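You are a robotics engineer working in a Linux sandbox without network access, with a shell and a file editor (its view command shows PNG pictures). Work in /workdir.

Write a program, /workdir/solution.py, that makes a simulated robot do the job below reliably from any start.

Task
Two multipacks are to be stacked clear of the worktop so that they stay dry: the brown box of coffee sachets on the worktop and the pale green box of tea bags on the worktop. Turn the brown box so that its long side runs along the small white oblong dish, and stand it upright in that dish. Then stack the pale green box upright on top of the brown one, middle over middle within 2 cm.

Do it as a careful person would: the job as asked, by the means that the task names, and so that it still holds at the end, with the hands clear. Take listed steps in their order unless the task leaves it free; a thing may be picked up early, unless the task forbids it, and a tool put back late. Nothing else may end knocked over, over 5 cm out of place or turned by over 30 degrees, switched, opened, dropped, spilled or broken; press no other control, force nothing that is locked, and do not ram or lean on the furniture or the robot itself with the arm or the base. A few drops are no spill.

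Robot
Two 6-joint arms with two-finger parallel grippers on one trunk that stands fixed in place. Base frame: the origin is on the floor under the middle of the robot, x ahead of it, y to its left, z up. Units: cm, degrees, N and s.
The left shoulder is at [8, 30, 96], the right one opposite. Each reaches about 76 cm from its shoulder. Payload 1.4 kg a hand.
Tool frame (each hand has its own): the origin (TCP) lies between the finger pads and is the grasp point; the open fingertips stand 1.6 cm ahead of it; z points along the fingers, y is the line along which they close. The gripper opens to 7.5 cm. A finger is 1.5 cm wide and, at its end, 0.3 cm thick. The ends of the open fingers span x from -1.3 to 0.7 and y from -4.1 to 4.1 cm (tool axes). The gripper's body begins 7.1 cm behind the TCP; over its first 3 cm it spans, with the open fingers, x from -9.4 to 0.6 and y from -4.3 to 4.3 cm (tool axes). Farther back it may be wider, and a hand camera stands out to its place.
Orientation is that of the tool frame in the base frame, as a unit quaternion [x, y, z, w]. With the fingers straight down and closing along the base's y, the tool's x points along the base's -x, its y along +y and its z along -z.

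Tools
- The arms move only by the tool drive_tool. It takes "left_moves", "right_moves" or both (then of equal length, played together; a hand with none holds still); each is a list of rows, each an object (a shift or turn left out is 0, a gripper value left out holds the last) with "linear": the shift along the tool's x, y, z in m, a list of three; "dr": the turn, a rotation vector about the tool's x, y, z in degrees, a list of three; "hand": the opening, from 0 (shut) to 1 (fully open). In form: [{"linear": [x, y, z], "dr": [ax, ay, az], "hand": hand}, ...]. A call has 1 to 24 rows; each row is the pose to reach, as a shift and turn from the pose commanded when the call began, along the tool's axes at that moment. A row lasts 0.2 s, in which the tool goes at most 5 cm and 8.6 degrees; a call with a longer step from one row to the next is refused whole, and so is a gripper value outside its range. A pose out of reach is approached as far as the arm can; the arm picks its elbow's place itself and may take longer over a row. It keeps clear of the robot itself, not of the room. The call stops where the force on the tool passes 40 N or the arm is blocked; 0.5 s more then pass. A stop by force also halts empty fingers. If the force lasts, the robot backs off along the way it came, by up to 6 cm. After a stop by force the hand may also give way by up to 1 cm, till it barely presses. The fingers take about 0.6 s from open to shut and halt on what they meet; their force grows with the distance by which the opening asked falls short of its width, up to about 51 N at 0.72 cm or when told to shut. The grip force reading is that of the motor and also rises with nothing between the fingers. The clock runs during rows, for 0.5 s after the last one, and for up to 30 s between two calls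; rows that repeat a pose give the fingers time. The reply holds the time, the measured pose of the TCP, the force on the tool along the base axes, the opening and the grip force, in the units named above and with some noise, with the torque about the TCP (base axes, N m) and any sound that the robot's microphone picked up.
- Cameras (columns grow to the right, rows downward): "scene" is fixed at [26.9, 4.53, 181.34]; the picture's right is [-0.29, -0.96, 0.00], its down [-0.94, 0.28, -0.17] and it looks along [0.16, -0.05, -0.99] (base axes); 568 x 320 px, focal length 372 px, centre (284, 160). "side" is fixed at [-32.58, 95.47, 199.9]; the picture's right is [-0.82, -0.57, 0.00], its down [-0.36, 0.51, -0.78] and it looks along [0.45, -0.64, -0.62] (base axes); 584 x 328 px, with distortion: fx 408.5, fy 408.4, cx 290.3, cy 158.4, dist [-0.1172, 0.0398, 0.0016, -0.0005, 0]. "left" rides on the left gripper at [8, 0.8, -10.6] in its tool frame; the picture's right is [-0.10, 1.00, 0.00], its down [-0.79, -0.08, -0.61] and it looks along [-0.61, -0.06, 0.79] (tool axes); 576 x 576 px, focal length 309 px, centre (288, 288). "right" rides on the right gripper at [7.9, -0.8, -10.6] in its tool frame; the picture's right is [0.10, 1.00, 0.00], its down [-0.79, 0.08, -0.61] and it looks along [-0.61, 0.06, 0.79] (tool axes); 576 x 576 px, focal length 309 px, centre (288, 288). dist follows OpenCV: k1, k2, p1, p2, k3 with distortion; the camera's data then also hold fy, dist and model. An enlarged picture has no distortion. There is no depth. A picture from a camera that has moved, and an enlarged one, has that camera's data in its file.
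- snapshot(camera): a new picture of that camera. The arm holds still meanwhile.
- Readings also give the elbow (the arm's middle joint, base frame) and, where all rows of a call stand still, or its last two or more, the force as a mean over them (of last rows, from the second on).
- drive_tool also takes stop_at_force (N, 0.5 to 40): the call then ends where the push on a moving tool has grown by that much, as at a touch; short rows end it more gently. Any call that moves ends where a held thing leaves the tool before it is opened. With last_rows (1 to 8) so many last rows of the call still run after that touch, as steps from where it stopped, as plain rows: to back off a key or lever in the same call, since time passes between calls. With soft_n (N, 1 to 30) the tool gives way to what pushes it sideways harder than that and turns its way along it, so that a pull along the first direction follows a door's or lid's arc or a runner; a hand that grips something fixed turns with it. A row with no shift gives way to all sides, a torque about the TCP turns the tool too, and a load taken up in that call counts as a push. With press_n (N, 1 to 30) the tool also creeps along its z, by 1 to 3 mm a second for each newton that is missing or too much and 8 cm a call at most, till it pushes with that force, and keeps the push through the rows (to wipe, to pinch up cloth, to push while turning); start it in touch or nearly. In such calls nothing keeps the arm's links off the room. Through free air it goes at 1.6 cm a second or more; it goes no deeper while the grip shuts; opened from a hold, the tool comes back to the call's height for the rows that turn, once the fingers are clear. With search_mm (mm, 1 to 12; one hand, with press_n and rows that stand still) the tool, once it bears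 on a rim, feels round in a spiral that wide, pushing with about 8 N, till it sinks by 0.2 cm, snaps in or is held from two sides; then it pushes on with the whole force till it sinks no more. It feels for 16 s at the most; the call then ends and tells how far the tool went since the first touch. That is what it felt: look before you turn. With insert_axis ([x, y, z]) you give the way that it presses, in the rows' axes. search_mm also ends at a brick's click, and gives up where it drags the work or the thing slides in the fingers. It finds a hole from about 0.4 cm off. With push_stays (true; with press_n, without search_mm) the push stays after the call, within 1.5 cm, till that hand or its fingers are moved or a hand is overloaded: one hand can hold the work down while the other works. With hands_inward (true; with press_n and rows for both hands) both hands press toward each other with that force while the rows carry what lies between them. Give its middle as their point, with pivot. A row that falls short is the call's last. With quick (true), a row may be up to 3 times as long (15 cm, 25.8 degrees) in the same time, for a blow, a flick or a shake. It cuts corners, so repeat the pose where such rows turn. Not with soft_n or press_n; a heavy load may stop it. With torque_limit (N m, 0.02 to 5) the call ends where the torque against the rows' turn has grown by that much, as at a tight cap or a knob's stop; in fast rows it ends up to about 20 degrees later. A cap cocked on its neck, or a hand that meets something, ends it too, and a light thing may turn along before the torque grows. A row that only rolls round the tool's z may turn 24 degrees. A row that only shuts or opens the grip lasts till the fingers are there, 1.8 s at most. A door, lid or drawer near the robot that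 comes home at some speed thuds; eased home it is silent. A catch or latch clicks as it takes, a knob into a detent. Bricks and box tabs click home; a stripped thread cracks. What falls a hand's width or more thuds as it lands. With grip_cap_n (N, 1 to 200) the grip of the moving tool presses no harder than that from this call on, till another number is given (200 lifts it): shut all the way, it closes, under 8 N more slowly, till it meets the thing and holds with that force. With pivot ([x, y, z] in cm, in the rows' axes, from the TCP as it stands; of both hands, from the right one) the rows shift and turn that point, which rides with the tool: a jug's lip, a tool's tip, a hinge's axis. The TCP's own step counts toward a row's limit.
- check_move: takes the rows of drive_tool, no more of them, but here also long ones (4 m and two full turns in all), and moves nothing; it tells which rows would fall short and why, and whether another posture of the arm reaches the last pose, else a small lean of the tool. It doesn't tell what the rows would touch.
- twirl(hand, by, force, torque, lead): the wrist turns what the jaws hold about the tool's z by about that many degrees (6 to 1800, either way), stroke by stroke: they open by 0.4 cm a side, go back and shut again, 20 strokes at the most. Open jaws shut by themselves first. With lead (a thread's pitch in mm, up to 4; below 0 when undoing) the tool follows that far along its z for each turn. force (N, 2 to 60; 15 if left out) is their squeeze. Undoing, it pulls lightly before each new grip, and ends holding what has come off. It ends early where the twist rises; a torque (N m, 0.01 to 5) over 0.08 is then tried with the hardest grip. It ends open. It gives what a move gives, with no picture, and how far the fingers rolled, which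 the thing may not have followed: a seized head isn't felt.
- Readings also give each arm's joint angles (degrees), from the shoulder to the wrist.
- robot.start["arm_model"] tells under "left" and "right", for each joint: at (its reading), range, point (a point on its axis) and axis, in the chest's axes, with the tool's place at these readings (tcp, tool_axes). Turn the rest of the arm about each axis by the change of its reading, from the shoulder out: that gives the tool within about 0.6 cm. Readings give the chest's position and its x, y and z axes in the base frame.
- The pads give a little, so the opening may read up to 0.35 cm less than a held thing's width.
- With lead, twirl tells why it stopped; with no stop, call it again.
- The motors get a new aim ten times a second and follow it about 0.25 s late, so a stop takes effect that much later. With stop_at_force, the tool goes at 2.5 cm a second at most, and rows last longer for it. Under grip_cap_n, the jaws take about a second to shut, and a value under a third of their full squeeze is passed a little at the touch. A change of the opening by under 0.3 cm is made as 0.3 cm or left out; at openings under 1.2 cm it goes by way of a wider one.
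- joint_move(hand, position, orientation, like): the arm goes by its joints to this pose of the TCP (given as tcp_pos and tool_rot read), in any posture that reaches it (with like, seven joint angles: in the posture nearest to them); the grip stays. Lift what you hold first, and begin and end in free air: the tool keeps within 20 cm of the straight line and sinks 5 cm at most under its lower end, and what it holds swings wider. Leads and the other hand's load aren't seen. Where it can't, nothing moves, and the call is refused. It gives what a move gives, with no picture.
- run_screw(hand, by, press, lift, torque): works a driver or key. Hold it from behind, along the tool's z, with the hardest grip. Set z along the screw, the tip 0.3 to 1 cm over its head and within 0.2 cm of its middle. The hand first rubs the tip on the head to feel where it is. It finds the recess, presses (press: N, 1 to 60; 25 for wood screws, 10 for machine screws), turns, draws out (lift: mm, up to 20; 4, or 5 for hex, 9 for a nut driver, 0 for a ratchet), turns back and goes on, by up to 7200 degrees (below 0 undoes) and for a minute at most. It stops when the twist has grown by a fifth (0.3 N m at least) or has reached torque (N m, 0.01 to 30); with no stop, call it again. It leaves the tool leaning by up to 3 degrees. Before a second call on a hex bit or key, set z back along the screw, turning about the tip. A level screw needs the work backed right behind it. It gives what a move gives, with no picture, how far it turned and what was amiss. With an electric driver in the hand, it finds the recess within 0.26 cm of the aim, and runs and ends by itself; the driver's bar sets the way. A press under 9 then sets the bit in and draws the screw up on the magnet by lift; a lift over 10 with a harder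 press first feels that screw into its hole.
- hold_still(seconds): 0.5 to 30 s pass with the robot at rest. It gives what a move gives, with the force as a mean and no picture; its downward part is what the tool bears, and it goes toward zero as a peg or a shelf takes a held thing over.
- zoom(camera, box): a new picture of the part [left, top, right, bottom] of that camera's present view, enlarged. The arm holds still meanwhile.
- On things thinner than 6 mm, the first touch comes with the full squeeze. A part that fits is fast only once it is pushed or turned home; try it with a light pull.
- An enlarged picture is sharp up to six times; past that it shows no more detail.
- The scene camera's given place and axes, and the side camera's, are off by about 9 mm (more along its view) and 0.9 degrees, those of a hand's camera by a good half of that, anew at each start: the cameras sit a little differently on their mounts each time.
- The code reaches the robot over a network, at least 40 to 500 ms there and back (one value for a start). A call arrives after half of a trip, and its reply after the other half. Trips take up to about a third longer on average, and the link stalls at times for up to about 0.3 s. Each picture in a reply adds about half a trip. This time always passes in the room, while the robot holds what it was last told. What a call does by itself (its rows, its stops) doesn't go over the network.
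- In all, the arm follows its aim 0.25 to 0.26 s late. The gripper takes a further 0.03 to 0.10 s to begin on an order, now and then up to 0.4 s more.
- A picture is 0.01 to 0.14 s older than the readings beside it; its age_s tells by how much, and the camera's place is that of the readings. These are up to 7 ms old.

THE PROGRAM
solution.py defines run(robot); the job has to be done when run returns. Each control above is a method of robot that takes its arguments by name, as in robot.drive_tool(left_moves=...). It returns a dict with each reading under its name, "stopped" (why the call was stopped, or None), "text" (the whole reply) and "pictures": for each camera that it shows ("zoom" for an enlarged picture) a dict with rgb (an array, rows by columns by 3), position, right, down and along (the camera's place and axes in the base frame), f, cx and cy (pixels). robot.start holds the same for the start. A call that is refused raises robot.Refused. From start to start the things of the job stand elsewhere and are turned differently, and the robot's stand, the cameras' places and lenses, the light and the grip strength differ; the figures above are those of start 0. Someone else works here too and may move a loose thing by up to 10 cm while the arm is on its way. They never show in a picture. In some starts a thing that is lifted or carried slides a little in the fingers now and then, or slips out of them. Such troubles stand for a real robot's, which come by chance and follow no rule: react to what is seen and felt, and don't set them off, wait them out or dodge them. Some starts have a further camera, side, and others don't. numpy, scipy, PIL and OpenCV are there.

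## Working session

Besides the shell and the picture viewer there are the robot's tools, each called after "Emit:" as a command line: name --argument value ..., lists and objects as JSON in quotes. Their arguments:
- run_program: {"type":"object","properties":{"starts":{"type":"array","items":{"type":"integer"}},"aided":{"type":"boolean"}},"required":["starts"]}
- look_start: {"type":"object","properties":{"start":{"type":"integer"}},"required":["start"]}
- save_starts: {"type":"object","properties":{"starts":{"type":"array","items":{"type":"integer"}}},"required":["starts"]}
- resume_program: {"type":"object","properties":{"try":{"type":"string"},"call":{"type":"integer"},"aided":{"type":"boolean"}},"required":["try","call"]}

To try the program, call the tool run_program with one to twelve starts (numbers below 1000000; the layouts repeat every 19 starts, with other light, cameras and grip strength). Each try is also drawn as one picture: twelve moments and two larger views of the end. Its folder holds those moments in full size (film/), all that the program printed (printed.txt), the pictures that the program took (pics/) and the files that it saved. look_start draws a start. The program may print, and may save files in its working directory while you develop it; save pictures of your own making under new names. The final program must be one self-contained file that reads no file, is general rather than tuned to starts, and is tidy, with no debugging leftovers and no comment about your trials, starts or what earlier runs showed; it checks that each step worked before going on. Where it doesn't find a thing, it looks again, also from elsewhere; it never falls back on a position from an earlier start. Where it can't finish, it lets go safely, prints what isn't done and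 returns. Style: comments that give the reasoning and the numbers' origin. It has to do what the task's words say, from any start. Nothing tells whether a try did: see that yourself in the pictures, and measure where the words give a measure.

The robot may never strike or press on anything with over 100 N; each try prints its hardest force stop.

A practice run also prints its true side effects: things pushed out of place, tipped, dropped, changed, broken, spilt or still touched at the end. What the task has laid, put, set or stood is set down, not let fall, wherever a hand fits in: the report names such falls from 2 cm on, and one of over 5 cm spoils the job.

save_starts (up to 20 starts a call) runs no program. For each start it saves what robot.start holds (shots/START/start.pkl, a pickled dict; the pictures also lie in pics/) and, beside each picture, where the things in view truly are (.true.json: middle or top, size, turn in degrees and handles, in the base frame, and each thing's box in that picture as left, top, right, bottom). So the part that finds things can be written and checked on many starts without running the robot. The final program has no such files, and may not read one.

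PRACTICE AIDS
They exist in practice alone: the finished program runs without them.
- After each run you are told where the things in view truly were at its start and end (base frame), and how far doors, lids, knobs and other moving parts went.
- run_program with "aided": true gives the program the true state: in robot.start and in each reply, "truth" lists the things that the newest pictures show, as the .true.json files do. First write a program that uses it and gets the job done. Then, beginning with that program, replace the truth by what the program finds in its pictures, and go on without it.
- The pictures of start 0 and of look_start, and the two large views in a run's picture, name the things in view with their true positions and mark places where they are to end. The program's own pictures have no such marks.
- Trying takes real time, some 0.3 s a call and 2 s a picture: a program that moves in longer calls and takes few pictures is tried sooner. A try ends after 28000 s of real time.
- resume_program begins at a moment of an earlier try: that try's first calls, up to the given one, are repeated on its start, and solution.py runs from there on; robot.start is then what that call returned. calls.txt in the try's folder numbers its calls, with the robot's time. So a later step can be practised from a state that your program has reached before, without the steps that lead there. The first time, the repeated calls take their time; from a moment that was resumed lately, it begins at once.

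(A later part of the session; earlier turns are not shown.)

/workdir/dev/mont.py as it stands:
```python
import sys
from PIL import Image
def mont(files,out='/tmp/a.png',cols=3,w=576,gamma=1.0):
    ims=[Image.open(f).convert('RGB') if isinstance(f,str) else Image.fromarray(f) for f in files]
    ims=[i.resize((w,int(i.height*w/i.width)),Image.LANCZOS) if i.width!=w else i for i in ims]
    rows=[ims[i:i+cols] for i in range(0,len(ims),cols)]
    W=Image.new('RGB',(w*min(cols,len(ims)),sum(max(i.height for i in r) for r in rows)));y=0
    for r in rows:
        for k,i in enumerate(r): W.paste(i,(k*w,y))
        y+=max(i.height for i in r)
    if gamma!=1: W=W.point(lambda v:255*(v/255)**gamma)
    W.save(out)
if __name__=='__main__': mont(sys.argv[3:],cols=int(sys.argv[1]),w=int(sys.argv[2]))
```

Emit:
run_program --starts '[1,2,5,6]' --aided true

```text
start 1: the program crashed; ended at 41 s after 35 calls; force stops 0; side effects: none; picture: runs/005_start1/film.png
truly, at the start (base frame, cm): instant coffee box middle [52.6, -13.2, 87.1], turned -135.0 degrees; soap dish top [34.4, -4.9, 80.4], turned 104.0 degrees; lotus tea box middle [51.7, 5.6, 86.5], turned -135.0 degrees; hob plug middle [52.9, 44.4, 80.0], turned -45.0 degrees; kettle plug middle [52.9, 44.4, 100.0], turned -45.0 degrees; kettle cord middle [62.9, 31.4, 83.9]; soap dish middle [34.4, -4.9, 80.8], turned 104.0 degrees; hob cord middle [40.0, 13.7, 50.6]; kettle switch middle [74.4, -6.9, 84.4], turned to 0.0 degrees (shut 0.0, open 14.0); kettle base middle [75.8, 4.1, 81.7], turned -97.0 degrees
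truly, at the end (base frame, cm): instant coffee box middle [52.6, -13.2, 87.1], turned -135.0 degrees; soap dish top [34.4, -4.9, 80.4], turned 104.0 degrees; lotus tea box middle [56.5, 9.3, 86.5], turned -154.0 degrees; kettle plug middle [52.9, 44.4, 100.0], turned -45.0 degrees; soap dish middle [34.4, -4.9, 80.8], turned 104.0 degrees; kettle cord middle [62.9, 31.4, 83.9]; glass kettle middle [75.4, 0.7, 92.9], turned -97.0 degrees; kettle switch middle [74.4, -6.9, 84.4], turned to 0.0 degrees (shut 0.0, open 14.0); kettle base middle [75.8, 4.1, 81.7], turned -97.0 degrees; kettle lid middle [75.8, 3.6, 103.9], turned to -0.0 degrees (shut 0.0, open 82.0); hob minus key middle [67.5, -26.5, 80.6], slid to -0.0 (shut 0.0, open 0.2)
truly, parts that move: kettle switch turns from 0 (shut) to 14 (open) degrees: 0 at the start, 0 to 0 on the way, 0 at the end; first ring key slides from 0 (shut) to 2 (open) mm: -0 at the start, -0 to -0 on the way, -0 at the end; hob minus key slides from 0 (shut) to 2 (open) mm: -0 at the start, -0 to -0 on the way, -0 at the end; hob power key slides from 0 (shut) to 2 (open) mm: -0 at the start, -0 to -0 on the way, -0 at the end; kettle lid turns from 0 (shut) to 82 (open) degrees: -0 at the start, -0 to -0 on the way, -0 at the end
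green right False 0.7
  settle 1 [0.1  0.23]
  settle 1 [0.1  0.16]
  jaws 0 0.0 3.1 None
  after grip [4.7 3.7 0. ] 0 -19.0
    lift 1.2 [0.03 0.04 0.28] 0.4 [-1.9, -2.2, -2.3]
    lift 1.5 [0.02 0.13 1.05] 0.4 [0.9, -0.5, -4.2]
    lift 3.0 [ 0.04 -0.07  3.26] 0.2 [0.9, 0.4, -1.6]
    lift 3.0 [-0.11  0.11  3.3 ] 0.3 [4.6, 2.3, -1.8]
  lifted [4.8 3.7 0. ] 0 0.0
  settle 1 [0.2  0.17]
  hover err [-4.8 -3.7  3. ] -41.0 tilt 0 0.0 35.7
  settle 2 [ 4.61 22.25]
  low [4.8 3.7 0. ] 0
Traceback (most recent call last):
  File "solution.py", line 544, in run
    try: j.run()
         ~~~~~^^
  File "solution.py", line 533, in run
    s.drive(a,[raised(T,max(a.reading[2,3]-.4,z0-1.6)-T[2,3])],a.reading); print('    dz %.2f'%(a.reading[2,3]-z0),s.last[a.name+'_contact_force'],(s.things[name][:3,3]-goal[:3,3]).round(2),s.tilt[name])
    ~~~~~~~^^^^^^^^^^^^^^^^^^^^^^^^^^^^^^^^^^^^^^^^^^^^^^^^^^^^^^^^^^^^^^
  File "solution.py", line 474, in drive
    r=s.robot.drive_tool(**{arm.name+'_moves':rows},**kw); s.note(r)
Refused: row 1 steps farther than a row can; nothing moved

start 2: the program ran to its end; ended at 143 s after 145 calls; force stops 0; side effects: none; picture: runs/005_start2/film.png
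truly, at the start (base frame, cm): instant coffee box middle [52.6, -13.2, 87.1], turned -135.0 degrees; soap dish top [35.4, -3.5, 80.4], turned -3.0 degrees; lotus tea box middle [44.5, 8.2, 86.5], turned -135.0 degrees; hob plug middle [52.9, 44.4, 80.0], turned -45.0 degrees; kettle plug middle [52.9, 44.4, 100.0], turned -45.0 degrees; kettle cord middle [62.9, 31.4, 83.9]; soap dish middle [35.4, -3.5, 80.8], turned -3.0 degrees; hob minus key middle [67.5, -26.5, 80.6], slid to -0.0 (shut 0.0, open 0.2); hob cord middle [40.0, 13.7, 50.6]; kettle switch middle [74.4, -6.9, 84.4], turned to 0.0 degrees (shut 0.0, open 14.0); kettle base middle [75.8, 4.1, 81.7], turned -97.0 degrees
truly, at the end (base frame, cm): instant coffee box middle [36.1, -3.1, 86.9], turned 176.0 degrees; soap dish top [35.4, -3.5, 80.4], turned -3.0 degrees; lotus tea box middle [36.3, -2.2, 99.9], turned -5.0 degrees; kettle plug middle [52.9, 44.4, 100.0], turned -45.0 degrees; soap dish middle [35.4, -3.5, 80.8], turned -3.0 degrees; kettle cord middle [62.9, 31.4, 83.9]; first ring key middle [59.0, -18.0, 80.6], slid to -0.0 (shut 0.0, open 0.2); hob plug middle [52.9, 44.4, 80.0], turned -45.0 degrees; hob minus key middle [67.5, -26.5, 80.6], slid to -0.0 (shut 0.0, open 0.2)
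truly, parts that move: hob minus key slides from 0 (shut) to 2 (open) mm: -0 at the start, -0 to -0 on the way, -0 at the end; kettle switch turns from 0 (shut) to 14 (open) degrees: 0 at the start, 0 to 0 on the way, 0 at the end; first ring key slides from 0 (shut) to 2 (open) mm: -0 at the start, -0 to -0 on the way, -0 at the end; kettle lid turns from 0 (shut) to 82 (open) degrees: -0 at the start, -0 to -0 on the way, -0 at the end; hob power key slides from 0 (shut) to 2 (open) mm: -0 at the start, -0 to -0 on the way, -0 at the end; hob plus key slides from 0 (shut) to 2 (open) mm: -0 at the start, -0 to -0 on the way, -0 at the end
 1.2 [-0.09 -0.1   0.06] 0.4 [-2.5, -1.3, -2.8]
    lift 1.5 [-0.42 -0.36  0.26] 2.6 [6.0, 5.4, -2.3]
    lift 3.0 [-0.35 -0.34  2.31] 1.5 [2.2, 0.4, -5.5]
    lift 3.0 [-0.25 -0.21  2.7 ] 0.9 [4.2, 3.9, -3.2]
  lifted [-0.3 -0.1  2.6] 1 4.43
  settle 1 [0.24 0.31]
  hover err [ 0.1 -0.4  0. ] 0.0 tilt 1 4.43 33.8
  settle 2 [0.22 0.2 ]
  low [ 0.  -0.1  0.7] 1
    dz -0.11 [-5.2, -2.8, -1.7] [0.1 0.  0.7] 1
    dz -0.57 [-0.9, -1.1, -0.7] [0.  0.  0.2] 1
    dz -0.75 [2.7, 0.6, 4.3] [0.2 0.2 0. ] 1
    dz -0.73 [6.2, 5.1, 2.6] [0.3 0.2 0. ] 0
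    dz -0.78 [2.5, 1.3, 0.9] [0.3 0.2 0. ] 1
    dz -0.77 [7.5, 4.7, 3.2] [0.3 0.2 0. ] 1
    dz -0.83 [-1.3, -1.3, -0.2] [0.3 0.1 0. ] 1
  jaws 1 7.5 0.1 None
  end [0.3 0.1 0. ] 0 0.0
brown right True 0.4
  settle 1 [0.17 0.36]
  settle 1 [0.21 0.17]
  jaws 0 4.45 25.7 None
  after grip [0. 0. 0.] 0 0.0
    lift 1.2 [-0.15 -0.04  0.09] 0.9 [-0.5, -1.0, -2.8]
    lift 1.5 [-0.47 -0.16  0.36] 2.0 [2.1, 0.3, -4.6]
    lift 3.0 [-0.28 -0.22  2.61] 1.2 [0.7, 0.1, -5.5]
    lift 3.0 [-0.16 -0.02  3.12] 0.5 [0.1, -0.5, -3.7]
  lifted [-0.2 -0.1  3. ] 0 4.43
  settle 2 [0.17 0.34]
  hover err [-0.2 -0.1  1.3] 2.0 tilt 6 4.41 78.4
  settle 2 [0.07 0.34]
  low [-0.1  0.1  0.9] 6
    dz -0.09 [1.4, 2.7, -0.9] [-0.1  0.1  0.8] 6
    dz -0.10 [0.1, 0.4, 0.0] [0.  0.2 0.9] 7
    dz -0.48 [0.6, 0.8, -0.1] [-0.1  0.1  0.5] 6
    dz -0.61 [-1.4, -2.7, 1.8] [-0.1  0.1  0.4] 6
    dz -0.62 [-2.8, -3.7, 3.0] [0.1 0.2 0.4] 7
    dz -0.62 [-0.1, 0.5, 5.0] [0.1 0.2 0.4] 7
    dz -0.65 [-1.7, -1.4, 5.0] [0.2 0.2 0.4] 7
  jaws 1 7.5 0.0 None
  end [0.7 0.4 0. ] 0 2.0
green left True 0.2
  settle 1 [0.08 0.28]
  settle 1 [0.15 0.23]
  jaws 0 4.45 31.5 None
  after grip [0.  0.  0.1] 1 -1.0000000000000142
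    lift 1.2 [-0.44  0.2   0.13] 1.5 [-5.5, 0.2, -3.4]
    lift 1.5 [-0.3   0.15  0.71] 1.4 [-3.8, 0.8, -3.9]
    lift 3.0 [0.16 0.11 2.84] 0.5 [0.4, 0.5, -4.0]
    lift 3.0 [0.17 0.06 3.06] 0.4 [3.1, 0.0, -3.7]
  lifted [0.1 0.1 3. ] 2 4.45
  settle 1 [0.17 0.07]
  hover err [-1. -1.  0.] 1.0 tilt 6 4.43 122.9
  settle 1 [0.05 0.18]
  low [0.  0.1 1. ] 7
    dz -0.62 [1.1, -2.8, 0.6] [0.  0.2 0.3] 7
    dz -0.74 [-1.4, 4.1, -2.8] [0.1 0.  0.2] 6
    dz -0.78 [-0.4, -1.6, 1.1] [0.1 0.  0.2] 5
    dz -0.80 [2.2, -7.2, 5.1] [0.1 0.2 0.2] 6
    dz -0.88 [-0.5, 1.3, 0.4] [0.1 0.2 0.2] 5
    dz -0.92 [-1.0, 1.1, 1.9] [0.1 0.2 0.1] 5
    dz -0.93 [-1.5, 1.4, 1.1] [0.1 0.1 0.1] 5
  jaws 1 7.5 0.1 None
  end [0.2 0.9 0. ] 0 -1.4210854715202004e-14

start 5: the program ran to its end; ended at 261 s after 190 calls; force stops 0; side effects: none; picture: runs/005_start5/film.png
truly, at the start (base frame, cm): instant coffee box middle [63.2, -9.6, 87.1], turned -135.0 degrees; soap dish top [57.3, 4.2, 80.4], turned 128.0 degrees; lotus tea box middle [69.4, 19.3, 86.5], turned -135.0 degrees; hob plug middle [63.5, 47.9, 80.0], turned -45.0 degrees; kettle plug middle [63.5, 47.9, 100.0], turned -45.0 degrees; soap dish middle [57.3, 4.2, 80.8], turned 128.0 degrees; kettle cord middle [73.5, 35.0, 83.9]; hob cord middle [50.6, 17.2, 50.6]
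truly, at the end (base frame, cm): instant coffee box middle [57.5, 4.1, 86.9], turned 128.0 degrees; soap dish top [57.4, 4.2, 80.4], turned 128.0 degrees; lotus tea box middle [57.5, 3.6, 99.9], turned 126.0 degrees; kettle plug middle [63.5, 47.9, 100.0], turned -45.0 degrees; soap dish middle [57.4, 4.2, 80.8], turned 128.0 degrees; first ring key middle [69.7, -14.5, 80.6], slid to -0.0 (shut 0.0, open 0.2); hob plug middle [63.5, 47.9, 80.0], turned -45.0 degrees
truly, parts that move: first ring key slides from 0 (shut) to 2 (open) mm: -0 at the start, -0 to -0 on the way, -0 at the end; kettle lid turns from 0 (shut) to 82 (open) degrees: -0 at the start, -0 to -0 on the way, -0 at the end; kettle switch turns from 0 (shut) to 14 (open) degrees: 0 at the start, 0 to 0 on the way, 0 at the end; hob minus key slides from 0 (shut) to 2 (open) mm: -0 at the start, -0 to -0 on the way, -0 at the end; hob power key slides from 0 (shut) to 2 (open) mm: -0 at the start, -0 to -0 on the way, -0 at the end; hob plus key slides from 0 (shut) to 2 (open) mm: -0 at the start, -0 to -0 on the way, -0 at the end; second ring key slides from 0 (shut) to 2 (open) mm: -0 at the start, -0 to -0 on the way, -0 at the end
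05  0.06] 0.7 [-2.0, 0.3, -1.7]
    lift 1.5 [-0.47 -0.23  0.25] 2.1 [-4.6, -2.1, -3.0]
    lift 3.0 [-0.23 -0.1   1.92] 1.8 [7.5, 1.3, -3.9]
    lift 3.0 [-0.05 -0.02  3.07] 0.3 [3.7, 0.5, -2.4]
  lifted [-0.1 -0.1  2.9] 0 4.41
  settle 2 [0.11 0.34]
  hover err [ 0.3 -0.2  0.2] 0.0 tilt 1 4.41 106.3
  settle 0 [0.2  0.25]
  low [-0.2  0.3  1.2] 1
    dz -0.53 [4.4, 3.6, -0.6] [0.  0.3 0.6] 1
    dz -1.03 [0.5, 0.2, -0.6] [0.  0.2 0.1] 1
    dz -1.10 [0.4, 1.9, 0.9] [0.1 0.2 0.1] 1
    dz -1.15 [1.5, 2.3, 3.0] [0.3 0.1 0.1] 1
    dz -1.18 [0.3, 0.6, 2.3] [0.3 0.1 0.1] 1
    dz -1.17 [0.1, -0.6, 2.9] [0.3 0.1 0.1] 1
    dz -1.19 [-2.0, -0.7, 1.3] [0.3 0.1 0.1] 2
  jaws 1 7.49 0.0 None
  end [0.5 0.3 0. ] 0 2.842170943040401e-14
brown left True 1.0
  settle 1 [0.22 0.29]
  settle 2 [0.22 0.63]
  jaws 0 4.41 28.8 None
  after grip [0.  0.1 0. ] 1 0.0
    lift 1.2 [0.   0.02 0.1 ] 0.2 [2.1, -2.5, -2.6]
    lift 1.5 [-0.33  0.1   0.18] 2.0 [-5.7, 4.5, -1.8]
    lift 3.0 [-0.5   0.39  0.42] 4.0 [-0.7, 0.1, -4.8]
    lift 3.0 [-0.14  0.14  3.01] 0.9 [-2.3, 0.7, -4.9]
  lifted [-0.2  0.2  2.8] 1 4.41
  settle 1 [0.21 0.34]
  hover err [ 0.4 -0.1 -0.4] 0.0 tilt 3 4.41 166.8
  settle 1 [0.19 0.41]
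  low [0.1 0.1 1.2] 3
    dz -0.10 [-0.6, 0.9, 0.6] [0.2 0.1 1.1] 3
    dz -0.66 [-6.9, 2.8, 0.6] [0.  0.1 0.6] 3
    dz -0.93 [-0.4, -0.1, -0.3] [0.1 0.1 0.3] 3
    dz -1.05 [0.7, -0.4, 0.3] [0.2 0.  0.2] 3
    dz -1.07 [0.9, -0.5, 1.6] [0.2 0.  0.2] 3
    dz -1.08 [-1.0, 1.4, 1.5] [0.2 0.  0.2] 3
    dz -1.08 [0.7, -0.2, 1.3] [0.2 0.  0.2] 3
  jaws 1 7.49 0.1 None
  end [ 0.2 -0.1  0. ] 0 0.0
green left True 0.3
  settle 1 [0.24 0.38]
  settle 2 [0.58 0.78]
  jaws 0 4.45 28.4 None
  after grip [0.  0.1 0. ] 1 0.0
    lift 1.2 [-0.09  0.06  0.09] 0.6 [-0.7, -0.2, -2.4]
    lift 1.5 [-0.6   0.13  0.25] 2.6 [-2.4, 0.4, -3.9]
    lift 3.0 [-0.44  0.09  2.43] 1.2 [8.2, -3.1, -3.5]
    lift 3.0 [-0.01 -0.04  3.18] 0.1 [10.2, -2.2, -2.5]
  lifted [0.  0.1 3.1] 1 4.41
  settle 2 [0.2  0.73]
  hover err [ 0.3 -0.1 -0.7] -1.0 tilt 3 4.41 230.1
  settle 1 [0.13 0.16]
  low [-0.1 -0.2  0.9] 3
    dz -0.56 [2.4, -0.9, 1.0] [-0.2 -0.2  0.3] 3
    dz -0.70 [5.0, -0.9, 1.3] [-0.1 -0.2  0.2] 3
    dz -0.78 [8.0, -3.5, 3.6] [ 0.1 -0.4  0.1] 2
    dz -0.81 [9.4, -3.1, 3.1] [ 0.1 -0.4  0.1] 2
    dz -0.86 [-2.7, 0.2, -0.2] [ 0.1 -0.4  0.1] 2
    dz -0.85 [2.9, -1.5, 1.4] [ 0.1 -0.3  0.1] 2
    dz -0.90 [5.2, -2.5, 2.5] [ 0.1 -0.3  0.1] 2
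  jaws 1 7.49 0.1 None
  end [ 0.  -0.5  0. ] 0 2.0

start 6: the program ran to its end; ended at 122 s after 94 calls; force stops 0; side effects: none; picture: runs/005_start6/film.png
truly, at the start (base frame, cm): instant coffee box middle [56.1, -16.7, 87.1], turned -135.0 degrees; lotus tea box middle [57.7, 18.4, 86.5], turned -135.0 degrees; kettle plug middle [56.4, 40.9, 100.0], turned -45.0 degrees; first ring key middle [62.6, -21.6, 80.6], slid to -0.0 (shut 0.0, open 0.2); soap dish middle [40.5, -4.2, 80.8], turned 171.0 degrees; kettle cord middle [66.5, 27.9, 83.9]; hob cord middle [43.6, 10.2, 50.6]; kettle switch middle [78.0, -10.5, 84.4], turned to 0.0 degrees (shut 0.0, open 14.0)
truly, at the end (base frame, cm): instant coffee box middle [40.9, -4.3, 86.9], turned 170.0 degrees; soap dish top [40.5, -4.2, 80.4], turned 171.0 degrees; lotus tea box middle [41.0, -4.4, 99.9], turned 171.0 degrees; kettle plug middle [56.4, 40.9, 100.0], turned -45.0 degrees; soap dish middle [40.5, -4.2, 80.8], turned 171.0 degrees; hob plug middle [56.4, 40.9, 80.0], turned -45.0 degrees; first ring key middle [62.6, -21.6, 80.6], slid to -0.0 (shut 0.0, open 0.2); kettle cord middle [66.5, 27.9, 83.9]; hob minus key middle [71.1, -30.1, 80.6], slid to -0.0 (shut 0.0, open 0.2)
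truly, parts that move: first ring key slides from 0 (shut) to 2 (open) mm: -0 at the start, -0 to -0 on the way, -0 at the end; kettle switch turns from 0 (shut) to 14 (open) degrees: 0 at the start, 0 to 0 on the way, 0 at the end; hob minus key slides from 0 (shut) to 2 (open) mm: -0 at the start, -0 to -0 on the way, -0 at the end; kettle lid turns from 0 (shut) to 82 (open) degrees: -0 at the start, -0 to -0 on the way, -0 at the end; hob power key slides from 0 (shut) to 2 (open) mm: -0 at the start, -0 to -0 on the way, -0 at the end; hob plus key slides from 0 (shut) to 2 (open) mm: -0 at the start, -0 to -0 on the way, -0 at the end; second ring key slides from 0 (shut) to 2 (open) mm: -0 at the start, -0 to -0 on the way, -0 at the end
brown right True 0.2
  settle 2 [0.21 0.33]
  settle 1 [0.06 0.27]
  jaws 0 4.41 27.7 None
  after grip [ 0.1 -0.1  0. ] 0 0.0
    lift 1.2 [-0.25 -0.04  0.15] 1.2 [-3.4, -0.8, -2.6]
    lift 1.5 [-0.43 -0.07  0.23] 2.1 [-1.6, -0.7, -4.0]
    lift 3.0 [-0.25 -0.09  2.59] 0.7 [-3.6, -0.3, -5.9]
    lift 3.0 [ 0.   -0.05  3.11] 0.4 [-1.8, -0.5, -3.7]
  lifted [ 0.  -0.1  3. ] 0 4.41
  settle 1 [0.07 0.41]
  hover err [0.1 0.2 0. ] 0.0 tilt 2 4.41 37.6
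  settle 1 [0.17 0.28]
  low [ 0.  -0.1  0.9] 2
    dz -0.19 [0.0, -1.0, 0.1] [0.  0.  0.7] 2
    dz -0.70 [0.7, 0.4, -0.1] [0.  0.  0.2] 3
    dz -0.71 [-2.5, -3.6, -0.3] [0.1 0.  0.2] 3
    dz -0.78 [-2.3, -3.4, 3.7] [0.1 0.1 0.2] 2
    dz -0.82 [-3.5, -4.7, 2.1] [0.1 0.1 0.1] 2
    dz -0.86 [0.3, -1.6, 5.0] [0.2 0.1 0.1] 2
    dz -0.87 [-2.2, -3.0, 4.1] [0.2 0.1 0.1] 2
  jaws 1 7.5 0.1 None
  end [ 0.4 -0.1  0. ] 0 0.0
green left True 0.0
  settle 1 [0.07 0.06]
  settle 1 [0.13 0.21]
  jaws 0 4.41 29.8 None
  after grip [0. 0. 0.] 0 0.0
    lift 1.2 [-0.22  0.07  0.11] 0.8 [-3.9, 2.5, -2.3]
    lift 1.5 [-0.62  0.16  0.47] 2.3 [-3.2, 1.6, -3.8]
    lift 3.0 [-0.01 -0.14  2.46] 1.0 [-0.6, -0.1, -3.2]
    lift 3.0 [0.13 0.08 2.93] 0.2 [11.2, -7.3, -0.8]
  lifted [0.1 0.  2.8] 0 4.41
  settle 2 [0.35 0.26]
  hover err [ 0.2 -0.3 -0.2] 0.0 tilt 0 4.41 94.6
  settle 2 [0.27 0.36]
  low [0.  0.  0.7] 0
    dz -0.24 [1.1, -3.8, 0.1] [ 0.1 -0.1  0.4] 0
    dz -0.64 [6.1, -8.7, 2.1] [ 0.1 -0.1  0. ] 0
    dz -0.66 [1.3, -2.6, -0.2] [0.1 0.  0. ] 0
    dz -0.66 [1.9, -4.6, 2.7] [0. 0. 0.] 1
    dz -0.74 [-5.1, 7.7, -5.2] [0.1 0.  0. ] 1
    dz -0.75 [-3.0, 2.0, 1.1] [0.1 0.  0. ] 1
    dz -0.79 [-2.0, 4.0, 0.1] [0.1 0.  0. ] 0
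  jaws 1 7.5 0.1 None
  end [ 0.1 -0.1  0. ] 0 0.0
```

```bash
cd /workdir/dev; python3 - <<'E'
import pickle,numpy as np,cv2
from mont import mont
ims=[]
for d in ['004_start0','004_start7','005_start2','005_start5','005_start6']:
    st,log=pickle.load(open(f'/workdir/runs/{d}/log.pkl','rb'))
    for c in('left','right','scene'):
        o=[]
        for p in [st['pictures'][c]]+[e['pics'][c] for e in log[::5] if c in e['pics']][:4]:
            x=p['rgb'].reshape(-1,3).astype(float)+4; l=x.mean(1); ab=np.log(x[:,[0,2]]/x[:,[1]])
            m=(l>110)&(x.max(1)<250)&(np.abs(ab).max(1)<0.2)
            o.append('%5.2f %5.2f L%3d'%(*np.median(ab[m],0),np.median(l[m])) if m.sum()>50 else '-')
        print(d[4:],c[:5].ljust(5),' | '.join(o))
def crop(d,i,c,name,r=9):
    st,log=pickle.load(open(f'/workdir/runs/{d}/log.pkl','rb')); e=log[i]; p=e['pics'][c]; X=e['things'][name][:3,3]-p['position']
    z=X@p['along']; u=X@p['right']/z*p['f']+p['cx']; v=X@p['down']/z*p['f']+p['cy']; h=r*p['f']/z
    M=np.array([[h/200,0,u-h],[0,h/200,v-h]])
    return cv2.warpAffine(p['rgb'],M,(400,400),flags=cv2.INTER_CUBIC|cv2.WARP_INVERSE_MAP)
mont([crop('004_start0',1,'left','dish'),crop('004_start0',0,'right','dish'),crop('004_start0',0,'scene','dish'),crop('005_start6',1,'left','dish'),
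crop('005_start5',0,'right','dish'),crop('005_start6',6,'left','dish'),crop('005_start6',0,'scene','dish'),crop('005_start2',0,'left','dish')],cols=4,w=400)
E
```

```text
start0 left  -0.02  0.02 L187 | -0.02  0.02 L208 | -0.01  0.00 L167 | -0.01  0.00 L186 | -0.01  0.00 L181
start0 right -0.04  0.03 L212 | -0.05  0.02 L208 | -0.05  0.02 L206 | -0.05  0.01 L211 | -0.05  0.02 L202
start0 scene -0.03  0.03 L213 | -0.03  0.03 L200 | -0.03  0.03 L187
start7 left  -0.02  0.01 L193 | -0.02  0.01 L184 | -0.02  0.00 L203 | -0.01 -0.00 L208 | -0.02  0.00 L215
start7 right -0.06  0.05 L197 | -0.08  0.05 L198 | -0.09  0.05 L188 | -0.08  0.05 L180 | -0.08  0.05 L201
start7 scene -0.01  0.02 L205 |  0.00  0.01 L170 |  0.00  0.01 L176 | -0.00  0.00 L172
start2 left   0.00  0.03 L213 |  0.00  0.03 L223 |  0.00  0.02 L207 |  0.00  0.02 L192 |  0.00  0.01 L176
start2 right  0.01  0.04 L205 |  0.00  0.04 L206 |  0.00  0.03 L182 |  0.00  0.03 L211 |  0.00  0.04 L195
start2 scene -0.07  0.06 L180 | -0.06  0.05 L165 | -0.06  0.04 L169
start5 left  -0.02  0.02 L171 | -0.01  0.02 L181 | -0.03 -0.02 L185 | -0.02  0.01 L182 | -0.02  0.01 L164
start5 right -0.00  0.04 L219 | -0.02  0.04 L205 | -0.02  0.04 L203 | -0.01  0.01 L180 | -0.02  0.04 L198
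start5 scene -0.01  0.02 L201 |  0.00  0.01 L190 |  0.00  0.01 L199 | -0.01 -0.08 L178
start6 left   0.01 -0.01 L198 |  0.01 -0.02 L203 |  0.01 -0.01 L191 |  0.00 -0.03 L197
start6 right  0.02 -0.00 L194 |  0.01 -0.00 L205 |  0.01 -0.02 L187 |  0.01 -0.01 L196
start6 scene -0.06  0.02 L188 | -0.05  0.01 L181 | -0.06  0.02 L180
```

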